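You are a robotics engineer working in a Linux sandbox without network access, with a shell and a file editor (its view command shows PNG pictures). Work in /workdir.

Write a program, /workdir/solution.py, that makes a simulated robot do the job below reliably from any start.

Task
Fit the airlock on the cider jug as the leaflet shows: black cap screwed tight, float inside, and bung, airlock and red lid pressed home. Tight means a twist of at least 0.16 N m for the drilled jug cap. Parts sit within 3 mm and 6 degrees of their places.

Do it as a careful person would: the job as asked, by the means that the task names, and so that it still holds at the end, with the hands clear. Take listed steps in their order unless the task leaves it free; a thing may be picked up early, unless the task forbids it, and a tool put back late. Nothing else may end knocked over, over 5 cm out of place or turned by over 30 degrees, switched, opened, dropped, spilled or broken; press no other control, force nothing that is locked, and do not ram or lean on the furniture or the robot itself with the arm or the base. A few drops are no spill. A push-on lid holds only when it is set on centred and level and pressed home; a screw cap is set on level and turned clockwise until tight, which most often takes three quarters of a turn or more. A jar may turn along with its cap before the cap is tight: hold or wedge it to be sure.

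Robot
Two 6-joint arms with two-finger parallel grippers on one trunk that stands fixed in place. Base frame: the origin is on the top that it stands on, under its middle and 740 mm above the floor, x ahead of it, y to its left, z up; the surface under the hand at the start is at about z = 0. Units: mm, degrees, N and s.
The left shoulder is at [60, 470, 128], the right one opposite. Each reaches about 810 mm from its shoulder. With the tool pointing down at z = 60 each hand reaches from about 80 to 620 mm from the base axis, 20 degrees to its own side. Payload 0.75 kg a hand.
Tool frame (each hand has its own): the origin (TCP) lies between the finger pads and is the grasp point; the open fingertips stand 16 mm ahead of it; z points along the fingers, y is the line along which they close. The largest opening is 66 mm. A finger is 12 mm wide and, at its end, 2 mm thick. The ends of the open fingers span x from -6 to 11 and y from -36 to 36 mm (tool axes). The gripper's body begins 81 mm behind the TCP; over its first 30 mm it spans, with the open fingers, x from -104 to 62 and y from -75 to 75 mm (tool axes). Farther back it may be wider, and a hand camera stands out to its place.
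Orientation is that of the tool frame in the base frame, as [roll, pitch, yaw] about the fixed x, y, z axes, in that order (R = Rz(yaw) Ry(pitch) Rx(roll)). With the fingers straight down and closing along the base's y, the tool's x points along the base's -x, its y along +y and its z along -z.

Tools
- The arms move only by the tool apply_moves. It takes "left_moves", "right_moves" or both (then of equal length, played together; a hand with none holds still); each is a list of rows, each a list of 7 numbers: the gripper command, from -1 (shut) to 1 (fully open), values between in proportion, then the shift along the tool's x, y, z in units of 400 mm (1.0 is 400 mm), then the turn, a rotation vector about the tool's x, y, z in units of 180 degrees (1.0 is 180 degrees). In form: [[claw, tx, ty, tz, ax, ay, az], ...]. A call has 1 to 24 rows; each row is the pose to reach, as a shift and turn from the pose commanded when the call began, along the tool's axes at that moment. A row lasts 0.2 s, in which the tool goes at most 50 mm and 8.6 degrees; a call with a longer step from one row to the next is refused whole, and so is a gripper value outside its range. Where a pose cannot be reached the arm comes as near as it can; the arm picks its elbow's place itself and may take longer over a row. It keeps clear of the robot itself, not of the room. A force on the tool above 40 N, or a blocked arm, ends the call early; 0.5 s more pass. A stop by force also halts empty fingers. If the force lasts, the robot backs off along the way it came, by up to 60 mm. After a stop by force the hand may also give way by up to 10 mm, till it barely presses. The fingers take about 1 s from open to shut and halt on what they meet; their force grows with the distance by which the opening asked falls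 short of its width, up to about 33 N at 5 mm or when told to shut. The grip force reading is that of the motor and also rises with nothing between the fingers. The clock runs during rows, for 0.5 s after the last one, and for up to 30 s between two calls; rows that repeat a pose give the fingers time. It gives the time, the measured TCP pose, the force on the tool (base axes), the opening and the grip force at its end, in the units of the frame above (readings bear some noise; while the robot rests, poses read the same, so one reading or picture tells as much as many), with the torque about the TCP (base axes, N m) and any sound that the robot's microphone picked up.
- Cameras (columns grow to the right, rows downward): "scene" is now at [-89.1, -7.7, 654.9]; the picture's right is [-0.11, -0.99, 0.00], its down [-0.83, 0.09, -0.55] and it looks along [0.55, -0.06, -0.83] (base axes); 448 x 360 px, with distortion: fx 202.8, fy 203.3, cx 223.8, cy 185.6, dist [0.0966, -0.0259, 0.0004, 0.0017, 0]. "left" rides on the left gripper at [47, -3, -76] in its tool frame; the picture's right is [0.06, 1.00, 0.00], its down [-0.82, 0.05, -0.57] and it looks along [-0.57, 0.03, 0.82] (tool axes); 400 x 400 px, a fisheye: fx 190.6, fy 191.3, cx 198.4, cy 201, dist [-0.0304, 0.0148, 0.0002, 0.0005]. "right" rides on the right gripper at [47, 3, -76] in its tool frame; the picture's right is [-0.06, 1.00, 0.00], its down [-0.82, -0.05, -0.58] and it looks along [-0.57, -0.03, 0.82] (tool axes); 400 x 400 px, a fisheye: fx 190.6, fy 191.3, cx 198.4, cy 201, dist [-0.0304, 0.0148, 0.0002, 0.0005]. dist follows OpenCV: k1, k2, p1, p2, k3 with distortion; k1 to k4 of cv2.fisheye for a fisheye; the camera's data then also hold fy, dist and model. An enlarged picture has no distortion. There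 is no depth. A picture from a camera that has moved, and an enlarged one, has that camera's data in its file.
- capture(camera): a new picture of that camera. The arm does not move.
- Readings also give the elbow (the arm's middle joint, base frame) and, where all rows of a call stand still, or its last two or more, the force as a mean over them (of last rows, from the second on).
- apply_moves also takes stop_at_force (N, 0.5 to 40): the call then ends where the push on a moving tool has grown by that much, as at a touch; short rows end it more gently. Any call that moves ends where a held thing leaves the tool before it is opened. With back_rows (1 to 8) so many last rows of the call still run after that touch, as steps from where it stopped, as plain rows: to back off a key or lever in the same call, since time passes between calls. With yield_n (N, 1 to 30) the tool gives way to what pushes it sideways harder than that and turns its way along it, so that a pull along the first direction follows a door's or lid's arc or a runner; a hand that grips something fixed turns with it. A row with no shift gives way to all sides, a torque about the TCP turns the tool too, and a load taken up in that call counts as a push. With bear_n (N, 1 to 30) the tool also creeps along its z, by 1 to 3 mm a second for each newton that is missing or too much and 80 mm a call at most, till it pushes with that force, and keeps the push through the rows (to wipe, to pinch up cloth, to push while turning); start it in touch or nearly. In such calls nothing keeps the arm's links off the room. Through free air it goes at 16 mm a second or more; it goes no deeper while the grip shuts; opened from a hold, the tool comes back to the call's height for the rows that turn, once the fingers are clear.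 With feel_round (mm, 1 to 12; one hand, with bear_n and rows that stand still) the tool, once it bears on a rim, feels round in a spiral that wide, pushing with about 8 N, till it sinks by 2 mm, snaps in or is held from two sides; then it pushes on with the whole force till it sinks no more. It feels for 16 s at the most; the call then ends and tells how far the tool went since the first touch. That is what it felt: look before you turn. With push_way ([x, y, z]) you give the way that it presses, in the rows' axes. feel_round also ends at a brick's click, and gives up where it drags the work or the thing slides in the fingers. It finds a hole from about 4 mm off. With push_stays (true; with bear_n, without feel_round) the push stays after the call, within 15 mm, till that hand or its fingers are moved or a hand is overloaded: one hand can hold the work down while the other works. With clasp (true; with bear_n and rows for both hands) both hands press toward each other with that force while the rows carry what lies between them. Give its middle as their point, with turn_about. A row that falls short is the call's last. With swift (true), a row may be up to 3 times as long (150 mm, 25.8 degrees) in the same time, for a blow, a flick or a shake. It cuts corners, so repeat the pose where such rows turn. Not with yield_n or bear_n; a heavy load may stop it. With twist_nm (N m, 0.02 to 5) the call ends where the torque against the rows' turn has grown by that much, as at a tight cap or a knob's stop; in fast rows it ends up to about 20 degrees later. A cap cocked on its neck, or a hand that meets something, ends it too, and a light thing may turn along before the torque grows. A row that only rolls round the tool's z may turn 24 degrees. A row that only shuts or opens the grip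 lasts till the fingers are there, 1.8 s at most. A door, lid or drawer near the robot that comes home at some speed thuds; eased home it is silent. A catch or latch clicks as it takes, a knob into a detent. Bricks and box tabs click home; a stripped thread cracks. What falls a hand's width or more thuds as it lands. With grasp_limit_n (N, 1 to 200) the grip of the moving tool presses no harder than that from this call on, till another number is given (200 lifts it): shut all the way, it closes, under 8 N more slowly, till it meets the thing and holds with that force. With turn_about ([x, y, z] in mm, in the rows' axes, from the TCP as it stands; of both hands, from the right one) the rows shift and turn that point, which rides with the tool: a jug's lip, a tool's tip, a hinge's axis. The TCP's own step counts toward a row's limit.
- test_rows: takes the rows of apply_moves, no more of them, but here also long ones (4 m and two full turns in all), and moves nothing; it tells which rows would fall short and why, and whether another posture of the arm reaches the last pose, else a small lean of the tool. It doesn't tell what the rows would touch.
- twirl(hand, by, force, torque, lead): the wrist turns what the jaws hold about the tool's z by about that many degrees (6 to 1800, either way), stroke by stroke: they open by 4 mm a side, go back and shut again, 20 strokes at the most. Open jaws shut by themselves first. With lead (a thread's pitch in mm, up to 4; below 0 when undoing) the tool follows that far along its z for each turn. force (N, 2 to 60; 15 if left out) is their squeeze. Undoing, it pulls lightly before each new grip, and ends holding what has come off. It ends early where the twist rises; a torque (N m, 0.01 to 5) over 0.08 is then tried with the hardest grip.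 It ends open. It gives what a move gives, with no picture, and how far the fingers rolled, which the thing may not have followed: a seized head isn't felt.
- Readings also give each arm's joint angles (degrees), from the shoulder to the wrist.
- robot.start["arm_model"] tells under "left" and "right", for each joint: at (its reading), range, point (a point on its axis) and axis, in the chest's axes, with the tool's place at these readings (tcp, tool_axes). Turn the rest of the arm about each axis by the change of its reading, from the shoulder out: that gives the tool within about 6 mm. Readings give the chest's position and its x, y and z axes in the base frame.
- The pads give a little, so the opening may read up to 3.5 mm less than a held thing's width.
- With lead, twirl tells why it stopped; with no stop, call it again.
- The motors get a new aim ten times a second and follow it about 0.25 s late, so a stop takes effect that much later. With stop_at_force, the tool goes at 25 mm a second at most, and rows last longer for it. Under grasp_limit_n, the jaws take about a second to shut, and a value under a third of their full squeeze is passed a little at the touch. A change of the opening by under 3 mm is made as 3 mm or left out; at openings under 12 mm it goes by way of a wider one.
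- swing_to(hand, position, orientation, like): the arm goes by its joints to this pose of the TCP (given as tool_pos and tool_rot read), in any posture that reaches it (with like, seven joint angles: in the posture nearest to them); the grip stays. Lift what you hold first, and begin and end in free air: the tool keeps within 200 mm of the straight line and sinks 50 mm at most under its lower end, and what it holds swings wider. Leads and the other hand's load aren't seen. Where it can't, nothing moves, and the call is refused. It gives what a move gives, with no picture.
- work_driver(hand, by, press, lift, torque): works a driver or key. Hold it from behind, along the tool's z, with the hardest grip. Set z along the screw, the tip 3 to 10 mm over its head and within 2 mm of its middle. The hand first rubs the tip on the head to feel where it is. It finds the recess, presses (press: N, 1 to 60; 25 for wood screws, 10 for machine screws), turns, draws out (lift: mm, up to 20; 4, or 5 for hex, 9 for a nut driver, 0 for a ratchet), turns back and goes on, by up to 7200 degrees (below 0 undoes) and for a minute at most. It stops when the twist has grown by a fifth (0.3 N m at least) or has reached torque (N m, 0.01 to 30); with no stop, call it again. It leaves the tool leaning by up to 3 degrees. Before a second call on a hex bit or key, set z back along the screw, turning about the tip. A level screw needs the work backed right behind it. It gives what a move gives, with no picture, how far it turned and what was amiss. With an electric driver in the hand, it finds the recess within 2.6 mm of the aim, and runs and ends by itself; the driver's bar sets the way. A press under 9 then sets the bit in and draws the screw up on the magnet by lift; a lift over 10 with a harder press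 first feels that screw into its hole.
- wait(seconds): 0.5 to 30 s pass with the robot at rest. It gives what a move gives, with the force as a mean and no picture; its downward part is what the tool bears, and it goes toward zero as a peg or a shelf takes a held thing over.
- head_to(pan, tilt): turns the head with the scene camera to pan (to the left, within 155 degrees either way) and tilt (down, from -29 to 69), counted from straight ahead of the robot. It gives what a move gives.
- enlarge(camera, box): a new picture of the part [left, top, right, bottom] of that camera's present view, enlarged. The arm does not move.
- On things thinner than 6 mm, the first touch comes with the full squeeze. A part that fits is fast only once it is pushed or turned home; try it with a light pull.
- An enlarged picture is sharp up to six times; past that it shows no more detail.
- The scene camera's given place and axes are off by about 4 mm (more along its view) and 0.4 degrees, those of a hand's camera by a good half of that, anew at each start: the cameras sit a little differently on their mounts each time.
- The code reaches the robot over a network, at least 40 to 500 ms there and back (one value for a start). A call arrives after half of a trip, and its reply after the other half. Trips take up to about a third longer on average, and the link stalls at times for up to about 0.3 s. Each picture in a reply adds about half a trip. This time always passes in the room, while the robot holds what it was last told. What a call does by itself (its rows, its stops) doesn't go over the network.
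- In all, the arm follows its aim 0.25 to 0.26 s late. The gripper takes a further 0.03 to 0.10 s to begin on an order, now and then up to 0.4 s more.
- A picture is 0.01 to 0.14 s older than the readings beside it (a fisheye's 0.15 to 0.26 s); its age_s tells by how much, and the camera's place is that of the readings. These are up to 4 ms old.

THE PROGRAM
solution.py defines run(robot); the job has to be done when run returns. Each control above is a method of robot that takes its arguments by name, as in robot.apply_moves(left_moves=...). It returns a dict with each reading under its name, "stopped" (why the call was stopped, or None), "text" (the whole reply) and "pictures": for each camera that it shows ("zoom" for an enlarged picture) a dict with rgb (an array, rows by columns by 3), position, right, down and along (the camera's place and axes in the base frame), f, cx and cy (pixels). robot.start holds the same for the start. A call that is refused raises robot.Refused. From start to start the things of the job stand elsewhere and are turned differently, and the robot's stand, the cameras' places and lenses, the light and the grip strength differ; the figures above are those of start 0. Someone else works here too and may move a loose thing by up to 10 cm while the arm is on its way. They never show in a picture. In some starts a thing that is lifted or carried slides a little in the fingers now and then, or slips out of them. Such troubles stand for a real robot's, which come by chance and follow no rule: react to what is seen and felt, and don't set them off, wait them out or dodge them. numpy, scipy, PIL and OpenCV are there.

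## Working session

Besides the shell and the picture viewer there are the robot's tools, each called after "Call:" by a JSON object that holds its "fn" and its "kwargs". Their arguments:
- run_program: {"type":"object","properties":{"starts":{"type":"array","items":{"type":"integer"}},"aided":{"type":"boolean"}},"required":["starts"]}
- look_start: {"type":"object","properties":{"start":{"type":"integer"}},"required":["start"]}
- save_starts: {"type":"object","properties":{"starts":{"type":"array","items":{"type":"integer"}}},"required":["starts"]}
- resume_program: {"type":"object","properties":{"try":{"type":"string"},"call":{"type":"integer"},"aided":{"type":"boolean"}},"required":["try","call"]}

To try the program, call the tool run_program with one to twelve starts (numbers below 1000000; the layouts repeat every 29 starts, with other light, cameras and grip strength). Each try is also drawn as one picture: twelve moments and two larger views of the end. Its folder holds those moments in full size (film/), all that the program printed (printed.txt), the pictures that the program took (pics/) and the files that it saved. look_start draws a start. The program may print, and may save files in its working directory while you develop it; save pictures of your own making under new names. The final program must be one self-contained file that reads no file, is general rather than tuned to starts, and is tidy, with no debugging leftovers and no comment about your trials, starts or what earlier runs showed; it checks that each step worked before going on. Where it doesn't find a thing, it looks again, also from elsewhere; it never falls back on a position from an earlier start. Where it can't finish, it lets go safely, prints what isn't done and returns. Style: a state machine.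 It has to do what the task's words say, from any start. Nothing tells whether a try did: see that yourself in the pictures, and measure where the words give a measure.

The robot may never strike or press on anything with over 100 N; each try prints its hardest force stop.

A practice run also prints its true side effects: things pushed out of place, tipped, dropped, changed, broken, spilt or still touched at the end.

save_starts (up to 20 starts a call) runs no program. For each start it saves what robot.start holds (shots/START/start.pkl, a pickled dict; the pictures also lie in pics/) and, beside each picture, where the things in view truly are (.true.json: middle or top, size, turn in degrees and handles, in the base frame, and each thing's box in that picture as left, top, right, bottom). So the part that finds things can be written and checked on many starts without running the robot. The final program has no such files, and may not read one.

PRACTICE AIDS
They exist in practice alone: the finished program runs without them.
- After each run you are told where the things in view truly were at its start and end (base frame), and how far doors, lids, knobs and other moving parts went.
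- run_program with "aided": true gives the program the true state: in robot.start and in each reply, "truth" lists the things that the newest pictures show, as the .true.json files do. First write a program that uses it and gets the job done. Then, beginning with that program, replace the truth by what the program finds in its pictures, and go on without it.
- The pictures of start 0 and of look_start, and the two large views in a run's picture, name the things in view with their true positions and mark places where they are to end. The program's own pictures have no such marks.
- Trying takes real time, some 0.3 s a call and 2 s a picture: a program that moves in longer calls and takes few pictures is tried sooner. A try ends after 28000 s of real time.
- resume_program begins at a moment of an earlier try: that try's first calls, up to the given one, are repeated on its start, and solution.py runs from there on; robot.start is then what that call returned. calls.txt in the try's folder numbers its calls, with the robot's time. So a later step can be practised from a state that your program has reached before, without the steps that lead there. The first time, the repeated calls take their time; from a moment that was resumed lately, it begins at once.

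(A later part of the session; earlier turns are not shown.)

```bash
cd /workdir && ls && wc -l src/*.py && cat src/g_job.py
```

```text
__pycache__
a.txt
airlock.py
an1.py
an2.py
an3.py
an4.py
an5.py
an6.py
an7.py
an8.py
b.txt
build.sh
calib.py
dev.py
dv.py
ed.py
exp_dev.py
exp_full.py
exp_tiles.py
fits.py
kin.py
lag.py
lag2.py
lag3.py
lm.py
mont.py
pics
pl.py
runs
shapes0.py
shots
solution.py
src
src_v1
start0
summ.py
sv0.py
sv1.py
sv2.py
sv3.py
sv4.py
t1.py
t2.py
t3.py
tr.py
vis.py
   80 src/a_geometry.py
   97 src/b_shapes.py
  142 src/c_vision.py
  240 src/d_arm.py
   72 src/e_room.py
  132 src/f_survey.py
  502 src/g_job.py
 1265 total
# ---------------------------------------------------------------- the job

HOVER = 55.                       # how far over a part the hand first looks at it
SPINS = np.arange(0., 360., 10.)  # the turns about its axis at which a standing part can be taken
ROLLS = span(14., 7.)             # and a lying one
RELAY = 2.5                       # the cost of setting a part down on its way
TWIST = .28                       # N m more than a free cap takes: it is tight with room to spare
PRESS = 33.                       # N: seats any push fit, and stays under the arm's overload stop
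SETBACKS = 8                      # for one part, before the job is given up
CORNER = np.array([8.6, 0, 16])   # the fingertips' lower corner, in the tool frame


# The tool's pose in the part's frame, the fingers' opening, and where the part is set down on its way, if anywhere.
Way = namedtuple('Way', 'cost arm grip opening stopover', defaults=[None])


def tool_rotation(pitch):
    """The fingers lean from straight down toward +x, with the camera on the lower side."""
    return about('y', -pitch) @ np.diag([-1., 1., -1.])


def standing_grip(part, pitch):
    """The tool's pose in the frame of a standing part: its axis runs through the fingers' lower corner."""
    rotation = tool_rotation(pitch)
    corner, tip = rotation @ CORNER, rotation @ (CORNER - [5 * max(0, 1 - pitch / 45), 0, 0])
    return pose([-tip[0], 0, part.low - corner[2]], rotation)


def lying_grip(part, pitch):
    """The tool's pose in the frame of a lying part: the fingertips reach 9 mm past its axis."""
    rotation = tool_rotation(pitch)
    return pose(part.waist * UP - rotation @ [3, 0, 7], rotation)


def unspun(grip):
    """A grip, spun about the part's axis so that the fingers close along the part's y."""
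    return spin(np.degrees(np.arctan2(grip[0, 1], grip[1, 1]))) @ grip


def lies(where):
    return abs(where[2, 2]) < .7


def settled(part, seen):
    """The resting pose that is nearest to a part's pose as it is seen."""
    centre, axis = put(seen, part.shape.middle * UP)[0], seen[:3, 2]
    where = resting(part, centre, *((90, np.degrees(np.arctan2(axis[1], axis[0]))) if lies(seen) else (0, 0)))
    return raised(where, centre[2] - put(where, part.shape.middle * UP)[0, 2])


class Job:
    """The state machine. Each state is a method that gives the name of the next one."""

    def __init__(self, robot):
        self.robot = robot
        self.arms = [Arm(robot, side) for side in ('left', 'right')]
        self.arm = self.arms[0]     # the one at work
        self.where = {}             # the pose of each thing on the table, as last seen
        self.surveyed = {}          # the same, as the survey found it
        self.clutter = UNSEEN
        self.done = []              # the parts that are fitted
        self.setbacks = 0
        self.way = None             # the plan for the part
        self.held = None            # the held part's pose in the tool frame
        self.goal = None            # the pose that the held part is brought to
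        self.on_jug = False         # the part is set on the jug
        self.fast = False           # and it was felt or heard to go home
        self.proud = 0              # how far it stands over its seat
        self.viewpoint = None       # the tool's pose by the jug from which the seat was measured
        self.level = 0              # the height of the jug's foot, as seen from there
        self.twists = []            # the twist after each step of screwing

    def run(self):
        state = 'survey'
        while state:
            try:
                state = getattr(self, state)()
            except (Trouble, self.robot.Refused) as trouble:
                print(f'{state}: {trouble}')
                self.setbacks += 1
                state = 'back_off' if self.setbacks <= SETBACKS else None if state == 'give_up' else 'give_up'
        missing = [part.name for part in PARTS if part not in self.done]
        print(f'Not fitted: {", ".join(missing)}.' if missing else 'The airlock is fitted.')

    # what is known

    @property
    def part(self):
        return PARTS[min(len(self.done), len(PARTS) - 1)]

    @property
    def width(self):
        return 2 * self.part.shape.radius

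    @property
    def wide(self):
        """The opening with which the fingers go round the part."""
        return min(self.width + 20, WIDEST)

    @property
    def clear(self):
        """How far the hand rises from its grip to be clear of the part."""
        return self.part.shape.top - self.part.low + 15

    @property
    def stack(self):
        """The parts that are on the jug."""
        return self.done + [self.part] * self.on_jug

    def seat(self, part):
        return raised(self.where[JUG], part.seat)

    def obstacles(self, *without):
        things = [*self.where.items(), *[(part, self.seat(part)) for part in self.stack]]
        return ROBOT + self.clutter + [c for thing, where in things if thing not in without for c in cylinders_of(thing, where)]

    def gripping(self):
        return self.held is not None and .55 * self.width < self.arm.gap < self.width + 4

    def over_goal(self, height):
        """The tool pose that holds the part straight over its goal."""
        return raised(self.goal, height) @ inv(self.held)

    def height(self):
        """How far the held part is over its goal."""
        return (self.arm.tool @ self.held - self.goal)[2, 3]

    # moving

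    def travel(self, arm, goal):
        load = balls_of(self.part, self.held) if self.held is not None and arm is self.arm else ()
        if not arm.follow(route(arm, goal, self.obstacles(), load)):
            raise Trouble('the hand was stopped on its way')
        arm.confirm_aim()

    def park(self, arm):
        goal = np.array([np.sign(arm.shoulder[1]) * 30, -35, 95, 0, 105, 0])
        if np.abs(arm.aim - goal).max() > 3:
            self.travel(arm, goal)

    def hover(self, tool):
        """Bring the working hand to a pose, with the other one out of the way."""
        for arm in self.arms:
            if arm is not self.arm:
                self.park(arm)
        self.travel(self.arm, command_for(self.arm.solve(tool)))

    def lower(self, deepest):
        """Let the held part down in small steps until something bears it."""
        owed = 0
        while owed < 3.5 and self.height() > deepest:
            before = self.height()
            self.arm.steer(self.over_goal(before - 2))
            owed = max(0, owed + 1.7 - (before - self.height()))

    def bear_down(self):
        """Push ever harder, until the part snaps home, the full force is on it or the fingers slide down it."""
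        arm, at_full_force = self.arm, 0
        for _ in range(12):
            if 'snap' in arm.heard or at_full_force == 3 or self.height() < -4:
                break
            arm.push(PRESS)
            at_full_force += arm.force[2] > PRESS - 3
        arm.ease()
        return 'snap' in arm.heard or at_full_force == 3

    def let_go(self):
        self.arm.set_opening(self.wide)
        self.held = None
        self.arm.rise(self.clear)

    # seeing

    def views(self):
        """Views of the table: from the head, and then from the hands, for what the jug hides."""
        for pan, tilt in ((0, 56), (20, 64), (-20, 64)):
            self.robot.head_to(pan=pan, tilt=tilt)
            boxes = [[left, top, left + 140, top + 112] for left in (24, 154, 284) for top in (92, 196)]
            view = stitched([self.robot.enlarge(camera='scene', box=box)['pictures']['zoom'] for box in boxes])
            yield view
            for arm in self.arms if JUG in self.where and pan == 0 else ():
                jug = self.where[JUG][:3, 3]
                spot = jug + 140 * unit((jug - view.eye) * [1, 1, 0])
                tools = np.array([pose(spot + height * UP) @ spin(SPINS) @ pose([back, 0, 0], tool_rotation(0))
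                                  for height, back in grid([200, 280], [-120, -40, 40])]).reshape(-1, 4, 4)
                cameras = (tools @ arm.given_mount)[:, :3, 3]
                costs = awkwardness(arm, tools, 0, self.obstacles(), WIDEST) + (cameras - spot) @ unit(jug - spot) / 100
                if np.isfinite(costs.min()):
                    self.travel(arm, command_for(arm.solve(tools[costs.argmin()])))
                    view_from_hand = arm.look([(FLOAT.shape, pose(spot))], 150)
                    self.park(arm)
                    yield view_from_hand

    def sight(self, thing, shape, guess, reach):
        """Where the working hand sees a thing that should be near a guess."""
        arm = self.arm
        view = arm.look([(shape, guess)], reach)
        covers = [] if self.held is None else [(self.part.shape, arm.tool @ self.held)]
        tilt = .7 + np.sqrt(np.diag(arm.doubt)[3:5].max())
        seen, quality = view.locate(shape, guess, (reach, reach, .7 * reach), tilt, covers)
        if quality < .5:
            raise Trouble(f'the {thing.name} is not where it was')
        return seen

    def sight_part(self, reach):
        part = self.part
        seen = self.sight(part, part.shape, self.where[part], reach)
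        self.where[part] = settled(part, self.arm.learn(seen, self.surveyed[part], part.shape.middle))

    def sight_jug(self, reach):
        """Find the jug by the topmost thing on it, and aim at the part's seat."""
        top = [JUG, *[part for part in self.done if part is not FLOAT]][-1]
        shape = NECK if top is JUG else top.shape
        seen = self.sight(top, shape, self.seat(top), reach)
        seen = self.arm.learn(seen, raised(self.surveyed[JUG], top.seat), shape.top)
        self.where[JUG] = pose(put(seen, shape.top * UP)[0] - (top.seat + shape.top) * UP)
        self.goal[:3, 3] = self.seat(self.part)[:3, 3]

    def sight_fitted(self, reach):
        """Find the part that has been set on the jug. Gives its tilt."""
        part = self.part
        seen = self.sight(part, part.shape, raised(self.seat(part), self.proud), reach)
        x, y, z = put(seen, part.shape.top * UP)[0]
        self.proud = z - part.shape.top - part.seat - self.level
        self.where[JUG] = pose([x, y, self.level])
        return angle_between(seen[:3, 2], UP)

    def sight_load(self):
        """Find how the part sits in the fingers; it may have slid or swivelled between the pads."""
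        arm, part = self.arm, self.part
        if not self.gripping():
            raise Trouble(f'the {part.name} is not in the fingers')
        view = arm.look([(part.shape, arm.tool @ self.held)], 12)
        squash = min(.99, (arm.gap + 1.7) / self.width) if part is BUNG else 1
        fits = []
        for reach, swivel in ((6, 0), (12, 0), (9, 15), (9, -15), (9, 30), (9, -30)):
            guess = arm.tool @ pose([3, 0, 9], about('y', swivel)) @ pose([-3, 0, -9]) @ self.held
            fits.append(view.locate(part.shape, guess, (reach,) * 3, 5, squash=squash))
            if fits[-1][1] > .65:
                break
        seen, quality = max(fits, key=lambda fit: fit[1])
        if quality < .45:
            raise Trouble(f'the {part.name} sits badly in the fingers')
        self.held = inv(unspun(inv(seen) @ arm.tool))

    # planning

    def grips(self, where):
        """The grips for the part in a stance, each with a cost."""
        if lies(where):
            return [(((pitch - 62) / 30) ** 2, lying_grip(self.part, pitch)) for pitch in (55, 62, 70, 80, 90)]
        return [(((pitch - 40) / 25) ** 2, standing_grip(self.part, pitch)) for pitch in (0, 15, *range(25, 56, 5))]

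    def easiest(self, arm, where, grip, rise, *without, opening=None):
        """The least cost of a grip as it is spun round the part at one pose or at each of many, and that grip."""
        grips = spin(ROLLS if lies(where.reshape(-1, 4, 4)[0]) else SPINS) @ grip
        costs = awkwardness(arm, where[..., None, :, :] @ grips, rise, self.obstacles(*without), opening or self.wide)
        return costs.min(-1), grips[costs.argmin(-1)]

    def fitting(self, arm, grip):
        """The cost of bringing the part home by a grip, and the tool's pose on the seated part."""
        mouth = raised(self.seat(self.part), max(self.part.entry - 18, 0))
        return self.easiest(arm, mouth, grip, max(45, self.clear), *self.stack, self.part)

    def takings(self, where):
        """The ways to pick the part up; where it is hemmed in, the fingers open less."""
        for arm in self.arms:
            for cost, grip in self.grips(where):
                for extra, opening in ((0, self.wide), (.6, self.width + 10)):
                    taking, turned = self.easiest(arm, where, grip, HOVER, self.part, opening=opening)
                    if np.isfinite(taking):
                        yield Way(cost + extra + taking, arm, turned, opening)

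    def free_places(self, tilt):
        """Poses to set the part down at, and the cost of bringing it home from each."""
        part = self.part
        spots = grid(np.arange(150, 451, 50), span(200, 50), [0])
        spots = spots[gaps(spots, self.obstacles(part)) > part.shape.middle + 50]
        places = np.array([resting(part, spot, tilt, yaw) for spot in spots for yaw in range(0, 360 if tilt else 1, 30)])
        costs = [cost + self.fitting(arm, grip)[0] + self.easiest(arm, places, grip, HOVER, part)[0]
                 for arm in self.arms for cost, grip in self.grips(places[0])]
        return places, np.min(costs, 0)

    def relay(self, way, places, onward):
        """A way that goes on to the best of the free places."""
        costs = self.easiest(way.arm, places, unspun(way.grip), HOVER, self.part)[0] + onward
        return way._replace(cost=way.cost + costs.min() + RELAY, stopover=places[costs.argmin()])

    # the states

    def survey(self):
        """Find the jug and the loose parts, with the hands out of the way."""
        for arm in self.arms:
            self.park(arm)
        away = self.stack + [self.part] * (self.held is not None)
        wanted = [thing for thing in (JUG, AIRLOCK, CAP, LID, FLOAT, BLOCK, BUNG) if thing not in away]
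        found = {}
        for number, view in enumerate(self.views()):
            table = Map(view)
            for thing in wanted:
                if thing in found:
                    table.take(thing, found[thing])
                elif (where := table.find(thing)) is not None:
                    found[thing] = self.where[thing] = self.surveyed[thing] = where
                for part in self.stack if thing is JUG and JUG in found else ():
                    table.take(part, self.seat(part))
            if number == 0:
                self.clutter = table.clutter()
            missing = [thing.name for thing in wanted if thing in (JUG, self.part) and thing not in found]
            if not missing:
                return 'plan'
        raise Trouble(f'the {missing[0]} is nowhere to be seen')

    def plan(self):
        """Choose the hand and the grip, and a place to hand the part over if no one hand can bring it home."""
        if self.on_jug:
            return 'inspect'
        if self.held is not None:
            return 'carry'
        where = self.where[self.part]
        takings = list(self.takings(where))
        ways = [way._replace(cost=way.cost + self.fitting(way.arm, way.grip)[0]) for way in takings]
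        if min([way.cost for way in ways], default=0) > RELAY:
            places, onward = self.free_places(90 * lies(where))
            ways += [self.relay(way, places, onward) for way in takings]
        ways = [way for way in ways if np.isfinite(way.cost)]
        if not ways:
            raise Trouble(f'no hand can bring the {self.part.name} to the jug')
        self.way = min(ways, key=lambda way: way.cost)
        self.arm = self.way.arm
        return 'pick'

    def pick(self):
        arm, part, grip = self.arm, self.part, self.way.grip
        arm.opening = WIDEST if arm.mount is None else self.way.opening
        self.hover(raised(self.where[part] @ grip, HOVER))
        if arm.mount is None:
            arm.measure_mount()
        self.sight_part(28)
        arm.set_opening(self.way.opening)
        arm.steer(raised(self.where[part] @ grip, 26))
        self.sight_part(8)
        arm.settle(self.where[part] @ grip)
        self.held = inv(unspun(inv(self.where.pop(part)) @ arm.tool))
        arm.set_opening(0)
        arm.rise(HOVER)
        self.sight_load()
        return 'carry' if self.way.stopover is None else 'put_down'

    def put_down(self):
        arm, part, place = self.arm, self.part, self.way.stopover
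        self.goal = place @ self.easiest(arm, place, inv(self.held), HOVER)[1] @ self.held
        self.hover(self.over_goal(HOVER))
        self.sight_load()
        arm.settle(self.over_goal(12))
        self.lower(-15)
        arm.ease()
        self.where[part] = settled(part, arm.tool @ self.held)
        self.let_go()
        return 'survey'

    def carry(self):
        cost, grip = self.fitting(self.arm, inv(self.held))
        if not np.isfinite(cost):
            places, onward = self.free_places(self.part.rests[0])
            self.way = self.relay(Way(0, self.arm, inv(self.held), 0), places, onward.clip(None, 99))
            if not np.isfinite(self.way.cost):
                raise Trouble(f'the {self.part.name} can be brought nowhere as it is held')
            return 'put_down'
        self.goal = self.seat(self.part) @ grip @ self.held
        self.hover(self.over_goal(self.part.entry + 30))
        self.sight_jug(22)
        return 'set_on'

    def set_on(self):
        """Centre the part over its seat and let it down; where it meets the rim, try a little aside."""
        arm, part = self.arm, self.part
        for aside in ((0, 0), (1.5, 0), (-1.5, 0), (0, 1.5), (0, -1.5)):
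            for height, reach in ((12, 6), (4, 4)):
                self.sight_load()
                arm.settle(self.over_goal(part.entry + height), height / 8)
                self.sight_jug(reach)
            self.goal[:3, 3] += self.goal[:3, :2] @ aside
            arm.settle(self.over_goal(part.entry + 2), .5)
            arm.heard = ''
            self.lower(part.entry - put(inv(self.held), CORNER)[0, 2] + 4 if part is FLOAT else -5)
            if self.height() < part.entry - 3:
                self.viewpoint = inv(self.where[JUG]) @ self.over_goal(max(part.entry + 12, self.clear))
                self.on_jug, self.level, self.twists = True, self.where[JUG][2, 3], []
                return part.fixing
            arm.steer(self.over_goal(part.entry + 8))
        raise Trouble(f'the {part.name} does not go in')

    def screw(self):
        """Turn the cap clockwise as far as the arm can, or until it is tight."""
        arm = self.arm
        for angle in range(0, 360, 15):
            caps = pose((arm.tool @ self.held)[:3, 3], about('z', -angle - np.array([0, 5, 10, 15.])) @ self.goal[:3, :3])
            tools = caps @ inv(self.held)
            if self.fast or not np.isfinite(awkwardness(arm, tools[-1:], 25, self.obstacles(CAP), self.wide)[0]):
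                break
            postures = arm.solve(tools)
            way = np.clip((postures[-1] - postures[0]) / .5, -1, 1)
            weight = 5 if len(self.twists) < 58 else 16      # a jug that turns along is held by more weight on it
            if not arm.play([command_for(posture, way) - arm.giving(weight * UP) for posture in postures[1:]]):
                raise Trouble('the hand was stopped while it turned the cap')
            self.twists.append(arm.torque[2])
            self.fast = np.mean(self.twists[-2:]) > min(np.median(self.twists), .25) + TWIST
        arm.ease()
        self.proud = self.height()
        self.let_go()
        return 'inspect' if self.fast or len(self.twists) > 100 else 'regrip'

    def regrip(self):
        """Take the cap anew, where the longest clockwise stroke begins."""
        arm, strokes = self.arm, []
        for pitch in range(0, 61, 10):
            grips = spin(SPINS) @ standing_grip(CAP, pitch)
            costs = awkwardness(arm, self.seat(CAP) @ grips, 35, self.obstacles(CAP), self.wide)
            lengths = [np.argmin(np.r_[np.roll(costs[::-1], k + 1) < 2.2, False]) for k in range(len(SPINS))]
            strokes.append((max(lengths), grips[np.argmax(lengths)]))
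        length, grip = max(strokes, key=lambda stroke: stroke[0])
        if length < 3:
            raise Trouble('the hand has no room to turn the cap')
        self.reach_for(grip, self.wide, 0)
        arm.set_opening(0)
        if not self.gripping():
            raise Trouble('the cap is not in the fingers')
        return 'screw'

    def reach_for(self, grip, opening, over):
        """Bring the fingers to a grip on the part that is on the jug, or `over` mm above that."""
        arm = self.arm
        arm.opening = opening
        self.hover(raised(self.seat(self.part) @ grip, self.proud + self.clear + 3))
        self.sight_fitted(12)
        self.goal = self.seat(self.part)
        arm.settle(raised(self.goal @ grip, self.proud + over))
        self.held = inv(arm.tool) @ raised(self.goal, self.proud) if not over else inv(grip)

    def press(self):
        self.fast = self.bear_down() and 'snap' in self.arm.heard
        self.proud = max(self.height(), 0)
        self.let_go()
        return 'inspect' if self.fast else 'tamp'

    def tamp(self):
        """Press the part home with the fingertips on its top, where they can't slide."""
        arm, part = self.arm, self.part
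        top = raised(np.eye(4), part.shape.top - part.low)
        ways = [self.easiest(arm, self.seat(part), top @ standing_grip(part, pitch), self.clear, *self.stack)
                for pitch in range(0, 51, 10)]
        cost, grip = min(ways, key=lambda way: way[0])
        if not np.isfinite(cost):
            raise Trouble(f'the top of the {part.name} is out of reach')
        self.reach_for(grip, .7 * self.width, 5)
        arm.heard = ''
        self.lower(-12)
        self.goal = arm.tool @ self.held
        self.fast = self.bear_down()
        self.held = None
        arm.rise(20)
        return 'inspect'

    def let_in(self):
        self.fast, self.proud = True, 0
        self.let_go()
        return 'inspect'

    def inspect(self):
        """Look at the part from where its seat was measured: it has to sit there low and level."""
        part = self.part
        self.arm.opening = self.wide
        self.hover(self.where[JUG] @ self.viewpoint)
        tilt = self.sight_fitted(10)
        if not self.fast or self.proud > 3 or tilt > 6:
            raise Trouble(f'the {part.name} is not home')
        self.done.append(part)
        self.on_jug, self.fast, self.setbacks = False, False, 0
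        return 'finish' if part is PARTS[-1] else 'plan'

    def back_off(self):
        """After a setback: get clear, keeping a part that is carried, and look at everything anew."""
        arm = self.arm
        arm.ease()
        if self.on_jug or not self.gripping():
            arm.set_opening(self.wide)
            self.held = None
        arm.rise(self.clear)
        return 'survey'

    def give_up(self):
        for arm in self.arms:
            self.park(arm)

    def finish(self):
        for arm in self.arms:
            self.park(arm)


def run(robot):
    Job(robot).run()
```

```bash
cd /workdir && cat src/a_geometry.py src/b_shapes.py
```

```text
"""Fit an airlock on a cider jug: cap, bung, airlock, float and lid, in the leaflet's order.

Lengths are in mm, angles in degrees, forces in N. A pose is a 4 x 4 matrix. The frame of a
thing has its origin in the middle of its lower end, and its z along its axis.
"""
from collections import namedtuple
from dataclasses import dataclass

import cv2
import numpy as np
from scipy.spatial.transform import Rotation

UP = np.array([0., 0., 1.])
inv, norm = np.linalg.inv, np.linalg.norm


class Trouble(Exception):
    """A step did not work out; the message tells how."""


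# ---------------------------------------------------------------- geometry

def unit(vectors):
    return vectors / norm(vectors, axis=-1, keepdims=True)


def turn(vector):
    return Rotation.from_rotvec(np.radians(vector)).as_matrix()


def turn_of(rotation):
    return np.degrees(Rotation.from_matrix(rotation).as_rotvec())


def about(axis, angle):
    """Rotations about 'y' or 'z', one for each angle."""
    c, s = np.cos(np.radians(angle)), np.sin(np.radians(angle))
    o, i = np.zeros_like(c), np.ones_like(c)
    rows = [[c, o, s], [o, i, o], [-s, o, c]] if axis == 'y' else [[c, -s, o], [s, c, o], [o, o, i]]
    return np.moveaxis(np.array(rows), (0, 1), (-2, -1))


def pose(position=(0, 0, 0), rotation=np.eye(3)):
    shape = np.broadcast_shapes(np.shape(position)[:-1], np.shape(rotation)[:-2])
    result = np.zeros(shape + (4, 4))
    result[..., :3, :3], result[..., :3, 3], result[..., 3, 3] = rotation, position, 1
    return result


def spin(angle):
    return pose(rotation=about('z', angle))


def raised(poses, height):
    return pose(np.multiply.outer(height, UP)) @ poses


def put(poses, points):
    """Points, given in the frame of each pose, in the outer frame."""
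    return np.atleast_2d(points) @ np.swapaxes(poses[..., :3, :3], -1, -2) + poses[..., None, :3, 3]


def nudged(start, change, pivot):
    """A pose shifted by change[:3] and tilted by change[3:5] about a point on its axis."""
    tilt = pose(pivot * UP, turn([change[3], change[4], 0])) @ pose(-pivot * UP)
    return pose(change[:3]) @ start @ tilt


def angle_between(a, b):
    return np.degrees(np.arccos(np.clip(unit(a) @ unit(b), -1, 1)))


def grid(*axes):
    return np.stack(np.meshgrid(*axes, indexing='ij'), -1).reshape(-1, len(axes)).astype(float)


def span(reach, step):
    return step * np.arange(-(reach // step), reach // step + 1)


# ---------------------------------------------------------------- the things

class Shape:
    """A body of revolution. Its outer profile, its bore and its rings are (height, radius) pairs."""

    def __init__(self, outer, rings, bore=((0, 0),)):
        self.outer, self.rings, self.bore = np.array(outer, float), rings, np.array(bore, float)
        self.sides = [(a, b) for a, b in zip(outer, outer[1:]) if b[0] - a[0] > 2]
        self.top, self.radius = self.outer[-1, 0], self.outer[:, 1].max()
        self.middle = (self.outer[0, 0] + self.top) / 2

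    def hides(self, points, eye):
        """Which points the body hides from the eye; all in its own frame."""
        depths = np.r_[np.arange(.5, 8, .75), np.arange(8, 2 * self.radius + self.top - self.outer[0, 0], 2.)]
        rays = points[:, None] + unit(eye - points)[:, None] * depths[:, None]
        z, r = rays[..., 2], np.hypot(rays[..., 0], rays[..., 1])
        outer = np.minimum(*[np.interp(z + skin, *self.outer.T, left=0, right=0) for skin in (-.25, .25)])
        bore = np.maximum(*[np.interp(z + skin, *self.bore.T) for skin in (-.25, .25)])
        return ((r < outer - .25) & (r > bore + .25 * (bore > 0))).any(1)

    def edges(self, eye, step):
        """Points and tangents of the rings and flanks that the eye sees."""
        points, tangents = [], []
        for z, r in self.rings:
            a = np.linspace(0, 2 * np.pi, int(np.clip(2 * np.pi * r / step, 12, 140)), endpoint=False)
            points.append(np.c_[r * np.cos(a), r * np.sin(a), z + 0 * a])
            tangents.append(np.c_[-np.sin(a), np.cos(a), 0 * a])
        for (z0, r0), (z1, r1) in self.sides:
            grazing = (r0 + (r1 - r0) / (z1 - z0) * (eye[2] - z0)) / max(norm(eye[:2]), 1e-6)
            for way in (-1, 1) if abs(grazing) < 1 else ():
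                a = np.arctan2(eye[1], eye[0]) + way * np.arccos(grazing)
                ends = np.array([[r * np.cos(a), r * np.sin(a), z] for z, r in ((z0, r0), (z1, r1))])
                line, tangent = dotted(*ends, step)
                points.append(line)
                tangents.append(tangent)
        points, tangents = np.concatenate(points), np.concatenate(tangents)
        seen = ~self.hides(points, eye)
        return points[seen], tangents[seen]


class Wire:
    """An outline made of open or closed runs of straight edges."""
    middle = 0

    def __init__(self, *runs):
        self.top = np.max(runs, (0, 1))[2]
        self.edge_ends = [ends for run in np.array(runs, float) for ends in zip(run, run[1:])]

    def edges(self, eye, step):
        return [np.concatenate(column) for column in zip(*[dotted(a, b, step) for a, b in self.edge_ends])]


def fingertips(opening):
    """The outline of the two fingertips, in the tool frame."""
    corners = np.array([(16, 16.8, -20), (8.6, 1.5, 16), (8.6, 0, 16), (-1.4, 0, 16), (-14.2, 3.6, -20)])
    return Wire(*[(corners + [0, opening / 2, 0]) * [1, way, 1] for way in (-1, 1)])


def dotted(start, end, step):
    count = int(np.clip(norm(end - start) / step, 2, 50))
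    along = (np.arange(count)[:, None] + .5) / count
    return start + (end - start) * along, np.tile(unit(end - start), (count, 1))


@dataclass(eq=False)
class Thing:
    name: str
    shape: Shape
    mark: tuple          # what tells it on the table: a colour, and the width and height of that patch
    rests: tuple = (0,)  # the tilts at which it can rest on the table
    seat: float = 0      # height of its lower end over the table when it is fitted
    entry: float = 0     # how far over its seat it can first meet what lies beneath
    low: float = 0       # how far down it the fingertips reach when it stands
    waist: float = 0     # where the pads take it when it lies
    fixing: str = ''     # the state that makes it fast


JUG = Thing('jug', Shape([(0, 61.8), (3, 63), (128, 63), (159, 57.5), (182, 42), (206.5, 16.6), (232, 16.9)],
                         [(0, 61.8), (206.5, 16.4), (232, 17.15), (232, 13)], [(205, 0), (206, 13)]), ('amber', 110, 50))
NECK = Shape([(206.5, 16.6), (232, 16.9)], [(206.5, 16.4), (232, 17.15), (232, 13)], [(0, 13)])
BLOCK = Thing('block', Wire(*[[(35, 35, z), (35, -35, z), (-35, -35, z), (-35, 35, z), (35, 35, z)] for z in (0, 26)]),
              ('hole', 10, 26))
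CAP = Thing('black cap', Shape([(0, 21), (16, 21)], [(0, 21), (16, 21), (16, 9.15)], [(12.5, 18), (12.6, 9.15)]),
            ('dark', 38, 8), seat=219, entry=13, low=4, waist=8, fixing='screw')
BUNG = Thing('bung', Shape([(0, 8.9), (10, 8.9), (10.01, 13.5), (26, 13.5)],
                           [(0, 8.9), (10, 13.5), (26, 13.5), (26, 6.1), (24.5, 4.5)], [(24.5, 4.5), (26, 6.1)]),
             ('uneven', 30, 18), seat=225, entry=10, low=13, waist=21, fixing='press')
AIRLOCK = Thing('airlock', Shape([(0, 4.4), (18.3, 4.4), (18.31, 6.9), (34.3, 6.9), (34.31, 18), (96, 18)],
                                 [(1, 4.4), (18.3, 6.9), (34.3, 18), (66.5, 18), (96, 18), (96, 15)], [(40, 0), (41, 15)]),
                ('pale', 50, 18), (90,), seat=233, entry=18, low=50, waist=58, fixing='press')
FLOAT = Thing('float', Shape([(0, 12), (36, 12)], [(0, 12), (36, 12)]),
              ('pale', 26, 18), seat=283, entry=46, low=25, waist=30, fixing='let_in')
LID = Thing('red lid', Shape([(0, 21), (13, 21)], [(0, 21), (13, 21)]),
            ('red', 38, 7), seat=319, entry=10, low=2.5, waist=7, fixing='press')
PARTS = [CAP, BUNG, AIRLOCK, FLOAT, LID]
```

```bash
cd /workdir && cat src/c_vision.py src/d_arm.py
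```

```text
# ---------------------------------------------------------------- seeing

def camera_of(picture):
    return pose(picture['position'], np.column_stack([picture[key] for key in ('right', 'down', 'along')]))


class View:
    """A picture, and the pose of its camera in whatever frame the work is done in."""

    def __init__(self, picture, camera, scale=1.):
        self.picture, self.camera, self.eye, self.scale = picture, camera, camera[:3, 3], scale
        self.rgb = cv2.resize(picture['rgb'], None, fx=scale, fy=scale, interpolation=cv2.INTER_AREA)
        smooth = cv2.GaussianBlur(self.rgb.astype(np.float32), (0, 0), .9)
        level = cv2.GaussianBlur(smooth.mean(2), (0, 0), 2)[..., None] + 40
        self.gradient = [cv2.Sobel(smooth, -1, *order) / 8 / level for order in ((1, 0), (0, 1))]

    def pixels(self, points):
        lens = self.picture
        x, y, z = np.moveaxis((points - self.eye) @ self.camera[:3, :3], -1, 0)
        if lens.get('model') == 'fisheye':
            r = np.hypot(x, y) + 1e-9
            angle = np.arctan2(r, z)
            stretch = angle * np.polyval([*lens['dist'][::-1], 1], angle ** 2) / r
            x, y = x * stretch, y * stretch
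        else:
            k1, k2, p1, p2, k3 = lens.get('dist', np.zeros(5))
            x, y = x / np.maximum(z, 1), y / np.maximum(z, 1)
            r2 = x * x + y * y
            stretch = np.polyval([k3, k2, k1, 1], np.minimum(r2, 2.2))
            x, y = (x * stretch + 2 * p1 * x * y + p2 * (r2 + 2 * x * x),
                    y * stretch + 2 * p2 * x * y + p1 * (r2 + 2 * y * y))
        pixels = np.stack([lens['cx'] + lens['f'] * x, lens['cy'] + lens.get('fy', lens['f']) * y], -1)
        return (pixels + .5) * self.scale - .5

    def cropped(self, point, reach):
        """The part of an enlarged view that lies within `reach` mm of a point."""
        half = reach * self.pixels_per_mm(point)
        (left, top), (right, bottom) = (self.pixels(point) + [[-half], [half]]).clip(0).astype(int)
        lens = self.picture
        return View(dict(lens, rgb=self.rgb[top:bottom, left:right], cx=lens['cx'] - left, cy=lens['cy'] - top), self.camera)

    def shows(self, pixels):
        inside = ((pixels > 2) & (pixels < np.array(self.rgb.shape[1::-1]) - 3)).all(-1)
        if self.picture.get('model') == 'fisheye':
            inside &= norm(pixels - len(self.rgb) / 2, axis=-1) < .48 * len(self.rgb)
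        return inside

    def pixels_per_mm(self, point):
        return self.scale * self.picture['f'] / max((point - self.eye) @ self.camera[:3, 2], .5 * norm(point - self.eye))

    @staticmethod
    def sample(image, pixels):
        return cv2.remap(image, pixels.astype(np.float32), None, cv2.INTER_LINEAR)

    def outline(self, shape, where, others=(), spacing=4):
        """The points of a shape's edges that show, with their pixels and the edges' normals there."""
        step = spacing / self.pixels_per_mm(put(where, shape.middle * UP)[0])
        points, tangents = shape.edges(put(inv(where), self.eye)[0], step)
        pixels = self.pixels(put(where, points))
        along = unit(self.pixels(put(where, points + .1 * tangents)) - pixels + 1e-9)
        seen = self.shows(pixels)
        for other, place in others:
            seen &= ~other.hides(put(inv(place) @ where, points), put(inv(place), self.eye)[0])
        return points[seen], pixels[seen], along[seen, ::-1] * [-1, 1]

    @staticmethod
    def contrast(gx, gy, nx, ny):
        """The part of the colour gradient that runs along a normal rather than across it."""
        return np.maximum(norm(gx * nx + gy * ny, axis=-1) - norm(gy * nx - gx * ny, axis=-1), 0)

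    def scan(self, shape, where, shifts, step, covers=()):
        """How well the outline meets edges at each shift of its pose; the shifts lie `step` apart."""
        scale = min(1., 3 / step / self.pixels_per_mm(put(where, shape.middle * UP)[0]))
        coarse = View(self.picture, self.camera, scale)
        points, _, normals = coarse.outline(shape, where, covers, 2.5)
        if len(points) < 8:
            return np.zeros(len(shifts))
        maps = []
        for a in np.arange(12) * np.pi / 12:
            edge = self.contrast(*coarse.gradient, np.cos(a), np.sin(a)).astype(np.float32) ** 2
            maps.append(cv2.GaussianBlur(cv2.dilate(edge / (edge + .02 ** 2), np.ones((2, 2))), (0, 0), .8))
        way = np.round(np.arctan2(normals[:, 1], normals[:, 0]) * 12 / np.pi).astype(int) % 12
        pixels = coarse.pixels(put(where, points) + shifts[:, None])
        shown = coarse.shows(pixels)
        column, row = np.moveaxis((pixels + 1).astype(int) * shown[..., None], -1, 0)
        return (np.array(maps)[way, row, column] * shown).mean(1)

    def nearest_edges(self, pixels, normals, width):
        """How far along each normal the likeliest edge lies, and how surely it is one."""
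        steps = span(np.ceil(2.5 * width + 1), .5)
        track = pixels[:, None] + normals[:, None] * steps[:, None]
        edge = self.contrast(*[self.sample(g, track) for g in self.gradient], *normals.T[..., None, None])
        before, here, after = edge[:, :-2], edge[:, 1:-1], edge[:, 2:]
        sure = ((here > before) & (here >= after)) * here ** 2 / (here ** 2 + .015 ** 2)
        offset = steps[1:-1] + .25 * np.clip((before - after) / np.minimum(before - 2 * here + after, -1e-9), -1, 1)
        best = (sure * here ** .25 * np.exp(-.5 * (steps[1:-1] / 1.3 / width) ** 2)).argmax(1)
        return offset[np.arange(len(best)), best], sure[np.arange(len(best)), best]

    def align(self, model, spread, start=None, covers=(), widths=(6, 4, 3, 2, 1.5, 1, 1)):
        """Fit the numbers of a model, which gives (shape, pose) pairs, to the picture's edges.

        Gives the numbers and, for each shape, the share of its outline that lies on an edge.
        """
        numbers = np.zeros(len(spread)) if start is None else np.array(start, float)
        prior = np.diag(np.array(spread, float) ** -2)
        for width in widths:
            items, varied = model(numbers), [model(numbers + .01 * e) for e in np.eye(len(numbers))]
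            rows = []
            for i, (shape, where) in enumerate(items):
                points, pixels, normals = self.outline(shape, where, [*covers, *items[:i], *items[i + 1:]])
                if len(points) < 8:
                    return numbers, np.zeros(len(items))
                slopes = [((self.pixels(put(v[i][1], points)) - pixels) * normals).sum(1) / .01 for v in varied]
                rows.append((np.transpose(slopes), *self.nearest_edges(pixels, normals, width)))
            slope, offset, sure = map(np.concatenate, zip(*rows))
            change = np.zeros(len(numbers))
            for slack in (3, 2, 1, 1, 1, 1):
                weight = sure / 4 / (1 + ((offset - slope @ change) / (.7 * width * slack)) ** 2) ** 2
                change = np.linalg.solve(slope.T * weight @ slope + prior, slope.T * weight @ offset - prior @ numbers)
            numbers = numbers + change
        return numbers, np.array([np.mean(s * (np.abs(o - j @ change) < 1.5)) for j, o, s in rows])

    def locate(self, shape, guess, reach, tilt, covers=(), squash=1.):
        """The pose of a shape within `reach` (mm along each axis) of a guess, and the quality of the fit.

        A soft thing is squashed along its y, to about the given share of its width.
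        """
        def model(numbers):
            return [(shape, nudged(guess, numbers, shape.middle) @ np.diag([1, squash + numbers[5], 1, 1]))]

        step = max(1.5, np.prod(reach) ** (1 / 3) / 6)
        shifts = grid(*[span(r, step) for r in reach])
        scores = self.scan(shape, model(np.zeros(6))[0][1], shifts, step, covers)
        fits = []
        for _ in range(3):
            shift = shifts[scores.argmax()]
            scores = np.where(norm(shifts - shift, axis=1) < 2.5 * step, -1, scores)
            numbers, (quality,) = self.align(model, [*reach, tilt, tilt, .03 if squash < 1 else 1e-5], [*shift, 0, 0, 0], covers)
            fits.append((nudged(guess, numbers, shape.middle), quality))
        return max(fits, key=lambda fit: fit[1])


# ---------------------------------------------------------------- the arms

UPPER_ARM, CRANK, FOREARM, HAND = 305.9, 11.31, 300., 199.7
WIDEST = 66.
# The six joints, from the shoulder out. The limits keep clear of a straight elbow and a straight wrist.
LIMITS = np.array([[-170, -100, 30, -170, 15, -170], [170, 66, 152, 170, 122, 170]])
EASY = np.array([[-120, -80, 55, -70, 35, -110], [120, 50, 135, 70, 105, 110]])
STIFFNESS = np.array([4.7, 4.7, 4.7, 1.4, 1.4, 1.4])   # N m for a degree


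def forward(joints):
    """The tool pose and the elbow, seen from the shoulder."""
    pan, lift, bend, roll, pitch, twist = np.moveaxis(joints, -1, 0)
    elbow = about('z', pan) @ about('y', lift + CRANK) @ UP * UPPER_ARM
    forearm = about('z', pan) @ about('y', lift + bend)
    tool = forearm @ about('z', roll) @ about('y', pitch) @ about('z', twist)
    return pose(elbow + forearm @ UP * FOREARM + tool @ UP * HAND, tool), elbow


def inverse(tool):
    """The joints for a tool pose seen from the shoulder; out of reach, the elbow comes out straight."""
    x, y, z = np.moveaxis(tool[..., :3, 3] - tool[..., :3, 2] * HAND, -1, 0)
    bend = np.arccos(np.clip((x * x + y * y + z * z - UPPER_ARM ** 2 - FOREARM ** 2) / (2 * UPPER_ARM * FOREARM), -1, 1))
    lift = np.arctan2(np.hypot(x, y), z) - np.arctan2(FOREARM * np.sin(bend), UPPER_ARM + FOREARM * np.cos(bend))
    pan = np.arctan2(y, x)
    wrist = about('y', -np.degrees(lift + bend)) @ about('z', -np.degrees(pan)) @ tool[..., :3, :3]
    joints = [pan, lift, bend, np.arctan2(wrist[..., 1, 2], wrist[..., 0, 2]),
              np.arccos(np.clip(wrist[..., 2, 2], -1, 1)), np.arctan2(wrist[..., 2, 1], -wrist[..., 2, 0])]
    return np.degrees(np.stack(joints, -1)) + [0, -CRANK, CRANK, 0, 0, 0]


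def strain(joints):
    """Zero for an easy posture, one for each joint at its limit, endless beyond."""
    share = np.maximum((joints[..., None, :] - EASY) / (LIMITS - EASY), 0).max(-2)
    return np.where(share > 1, np.inf, share ** 2).sum(-1)


def command_for(joints, way=0):
    """The command at which the joints rest at a posture, or (way 1 or -1) just begin to move on from it.

    The lifting joints sag, and their friction makes a dead band; both grow with the reach.
    """
    lift, bend, roll, pitch = np.radians(joints[1:5])
    hand = HAND * (np.sin(lift + bend) * np.cos(pitch) + np.cos(lift + bend) * np.sin(pitch) * np.cos(roll))
    forearm, upper_arm = FOREARM * np.sin(lift + bend), UPPER_ARM * np.sin(lift + np.radians(CRANK))
    lever = np.array([0, upper_arm + .7 * forearm + .3 * hand, forearm + .4 * hand, 0, 0, 0])
    sag, band = [.05, .25, .05, 0, 0, 0] + .0019 * lever, [.27, .13, .03, .15, .15, .15] + .00145 * np.abs(lever)
    return joints - sag + way * band


class Arm:
    """One arm: it moves by joint postures, makes up for their friction and learns where it truly is."""

    def __init__(self, robot, side):
        self.robot, self.side = robot, side
        self.shoulder = np.array([60., 470. if side == 'left' else -470., 128.])
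        self.errors = np.zeros(9)      # of the six joints' readings and of the shoulder's place
        self.doubt = np.diag([1.5, 1, 1, 2.5, 2.5, 2.5, 2.5, 2.5, 2.5]) ** 2
        self.heard = ''                # the sounds since it last began to listen
        self.read(robot.start)
        self.given_mount = inv(self.reading) @ camera_of(robot.start['pictures'][side])
        self.mount = None              # the camera's true pose on the hand, once it is measured
        self.aim, self.aim_known = command_for(self.joints), False
        self.opening = WIDEST

    def read(self, reply):
        self.reply = reply
        self.heard += reply.get('heard') or ''
        position, angles, self.force, self.torque, self.gap = [
            np.array(reply[f'{self.side}_{key}']) for key in ('tool_pos', 'tool_rot', 'wrist_force', 'wrist_torque', 'opening')]
        self.reading = pose(position, Rotation.from_euler('xyz', angles, degrees=True).as_matrix())

    @property
    def joints(self):
        return inverse(pose(-self.shoulder) @ self.reading)

    @property
    def tool(self):
        return self.tool_at(self.joints, self.errors)

    def tool_at(self, joints, errors):
        return pose(self.shoulder + errors[6:]) @ forward(joints + errors[:6])[0]

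    def solve(self, tool):
        return inverse(pose(-self.shoulder - self.errors[6:]) @ tool) - self.errors[:6]

    def balls(self, joints, opening, load=()):
        """Centres and radii of balls that fill the arm and its load; the fingers come first."""
        fingers = [(3, way * (opening / 2 + .7 * r), z, r)
                   for z, r in ((11, 4), (0, 7), (-18, 12), (-42, 19)) for way in (-1, 1)]
        hand = np.array([*fingers, (0, -45, -85, 30), (0, 45, -85, 30), (0, 0, -110, 38), (42, 0, -95, 21),
                         (-72, 0, -105, 30), (0, 0, -155, 38), *load])
        tool, elbow = forward(joints + self.errors[:6])
        wrist = tool[..., :3, 3] - tool[..., :3, 2] * HAND
        links = np.stack([elbow + (wrist - elbow) * share for share in (0, .25, .5, .75, 1)], -2)
        return np.concatenate([put(tool, hand[:, :3]), links], -2) + self.shoulder, np.r_[hand[:, 3], [45] * 5]

    # moving

    def play(self, postures, **options):
        """Send postures as rows. Tells whether they all ran."""
        for first in range(0, len(postures), 24):
            chunk = np.array(postures[first:first + 24])
            steps = inv(forward(self.aim)[0]) @ forward(chunk)[0]
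            claw = np.full(len(chunk), 2 * self.opening / WIDEST - 1)
            rows = np.c_[claw, steps[:, :3, 3] / 400, turn_of(steps[:, :3, :3]) / 180]
            self.read(self.robot.apply_moves(**{f'{self.side}_moves': rows.tolist()}, **options))
            if self.reply['stopped']:
                self.aim, self.aim_known = command_for(self.joints) - self.giving(self.force), False
                return False
            self.aim = chunk[-1]
        return True

    def follow(self, corners, step=36., **options):
        """Go through postures in rows of at most `step` mm, starting and ending gently."""
        corners = np.array(corners)
        dense = np.concatenate([np.linspace(a, b, 40, endpoint=False) for a, b in zip(corners, corners[1:])] + [corners[-1:]])
        tools = forward(dense)[0]
        moves = inv(tools[:-1]) @ tools[1:]
        length = np.r_[0, np.cumsum(np.maximum(norm(moves[:, :3, 3], axis=1) / step, norm(turn_of(moves[:, :3, :3]), axis=1) / 7.5))]
        paces = np.ones(int(length[-1]) + 2)
        paces[[0, -1]] = .5
        marks = np.cumsum(paces) / paces.sum() * length[-1]
        return self.play(np.column_stack([np.interp(marks, length, column) for column in dense.T]), **options)

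    def steer(self, goal, step=15.):
        """One short move that aims the true tool at a goal, with the joints' dead band taken up."""
        wanted = self.solve(goal) - self.joints
        if np.abs(wanted).max() > 60 or np.any(np.abs(self.joints + wanted - LIMITS.mean(0)) > np.ptp(LIMITS, axis=0) / 2 + 6):
            raise Trouble('the place is out of reach')
        way = np.sign(wanted) * (np.abs(wanted) > .08)
        start = self.aim + way * np.maximum(way * (command_for(self.joints, way) - self.aim), 0)
        if not self.follow([start, start + wanted], step):
            raise Trouble('the hand was stopped')

    def settle(self, goal, within=.8):
        for _ in range(4):
            self.steer(goal)
            if norm((self.tool - goal)[:3, 3]) < within:
                break

    def rise(self, height):
        """Go straight up, or as nearly so as the joints' ranges let."""
        goal = self.solve(raised(self.tool, height))
        self.steer(self.tool_at(goal.clip(LIMITS[0] - 5, LIMITS[1] + 2), self.errors))

    def set_opening(self, opening):
        if opening != self.opening:
            self.opening = opening
            self.play([self.aim])

    def confirm_aim(self):
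        """After a stop, or at the start, the command is only roughly known: set it outright."""
        if not self.aim_known:
            tool = self.tool_at(self.aim, np.zeros(9))
            self.read(self.robot.swing_to(
                hand=self.side, position=tool[:3, 3].tolist(), like=self.reply[f'{self.side}_joint angles'],
                orientation=Rotation.from_matrix(tool[:3, :3]).as_euler('xyz', degrees=True).tolist()))
            self.aim_known = True

    def giving(self, force):
        """How far the soft joints give under a force on the tool."""
        tools = forward(self.joints + np.r_[np.zeros((1, 6)), .01 * np.eye(6)])[0][:, :3, 3]
        return (tools[1:] - tools[0]) / np.radians(.01) / 1000 @ force / STIFFNESS

    def push(self, force):
        """One step toward pushing straight down with a force: no sideways push, which would tip the jug."""
        missing = force * UP - self.force
        missing = np.clip(missing - np.clip(missing, -1, 1) * [1.5, 1.5, 0], -9, 9) * [.6, .6, .9]
        aim = self.aim - self.giving(missing)
        self.play([(self.aim + aim) / 2, aim])

    def ease(self):
        """Stop pushing, and stay in place."""
        self.follow([self.aim, command_for(self.joints)], 15)

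    # seeing

    def zoom(self, box):
        picture = self.robot.enlarge(camera=self.side, box=[int(edge) for edge in box])['pictures']['zoom']
        self.reading = camera_of(picture) @ inv(self.given_mount)
        return picture

    def measure_mount(self):
        """Find how the camera sits on the hand from where it shows the fingertips."""
        picture, fingers = self.zoom([120, 120, 280, 280]), fingertips(self.gap)
        view, camera = View(picture, self.given_mount), pose(self.given_mount[:3, 3])

        def model(numbers):
            return [(fingers, camera @ pose(numbers[:3], turn(numbers[3:])) @ inv(camera))]

        shifts = grid(*[span(7, 1)] * 3)
        start = [*shifts[view.scan(fingers, pose(), shifts, 1).argmax()], 0, 0, 0]
        numbers, (quality,) = view.align(model, [2.5, 2.5, 2.5, .25, .25, .25], start)
        if quality > .5:
            self.mount = inv(model(numbers)[0][1]) @ self.given_mount

    def look(self, items, margin):
        """A close view of (shape, pose) pairs, with `margin` mm round them."""
        mount = self.given_mount if self.mount is None else self.mount
        whole = View(self.robot.start['pictures'][self.side], self.tool @ mount)
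        box = frame_round(whole, items, margin)
        return View(self.zoom(box), self.tool @ mount)

    def learn(self, seen, expected, height):
        """Refine the arm's errors from a thing seen at one pose that should be at another.

        Gives the thing's pose as it is seen with the refined errors.
        """
        joints, in_hand = self.joints, inv(self.tool) @ seen

        def miss(errors):
            off = self.tool_at(joints, errors) @ in_hand - expected
            return np.r_[off[:3, 3] + height * off[:3, 2], np.degrees(off[:3, 2])]

        residual, noise = miss(self.errors), np.diag([4., 4, 2, 1, 1, 1]) ** 2
        slope = np.column_stack([(miss(self.errors + .01 * e) - residual) / .01 for e in np.eye(9)])
        self.doubt += np.eye(9) * .1 ** 2
        spread = slope @ self.doubt @ slope.T + noise
        surprise = np.maximum(residual ** 2 / np.diag(spread) / 4, 1)
        gain = self.doubt @ slope.T @ inv(spread + np.diag(np.diag(spread) * (surprise ** 2 - 1)))
        self.errors = self.errors - gain @ residual
        self.doubt = self.doubt - gain @ slope @ self.doubt
        return self.tool @ in_hand


def frame_round(view, items, margin):
    """The box of a whole view that holds (shape, pose) pairs with `margin` mm round them."""
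    corners = []
    for shape, where in items:
        for z, r in shape.outer:
            centre = put(where, z * UP)
            reach = (r + margin) * view.pixels_per_mm(centre[0])
            corners += [view.pixels(centre)[0] - reach, view.pixels(centre)[0] + reach]
    low, high, size = np.min(corners, 0), np.max(corners, 0), np.array(view.rgb.shape[1::-1])
    half = size / 2 * np.clip(((high - low) / size).max(), 1 / 6, .7)
    middle = np.clip((low + high) / 2, half, size - half)
    return np.r_[middle - half, middle + half]
```

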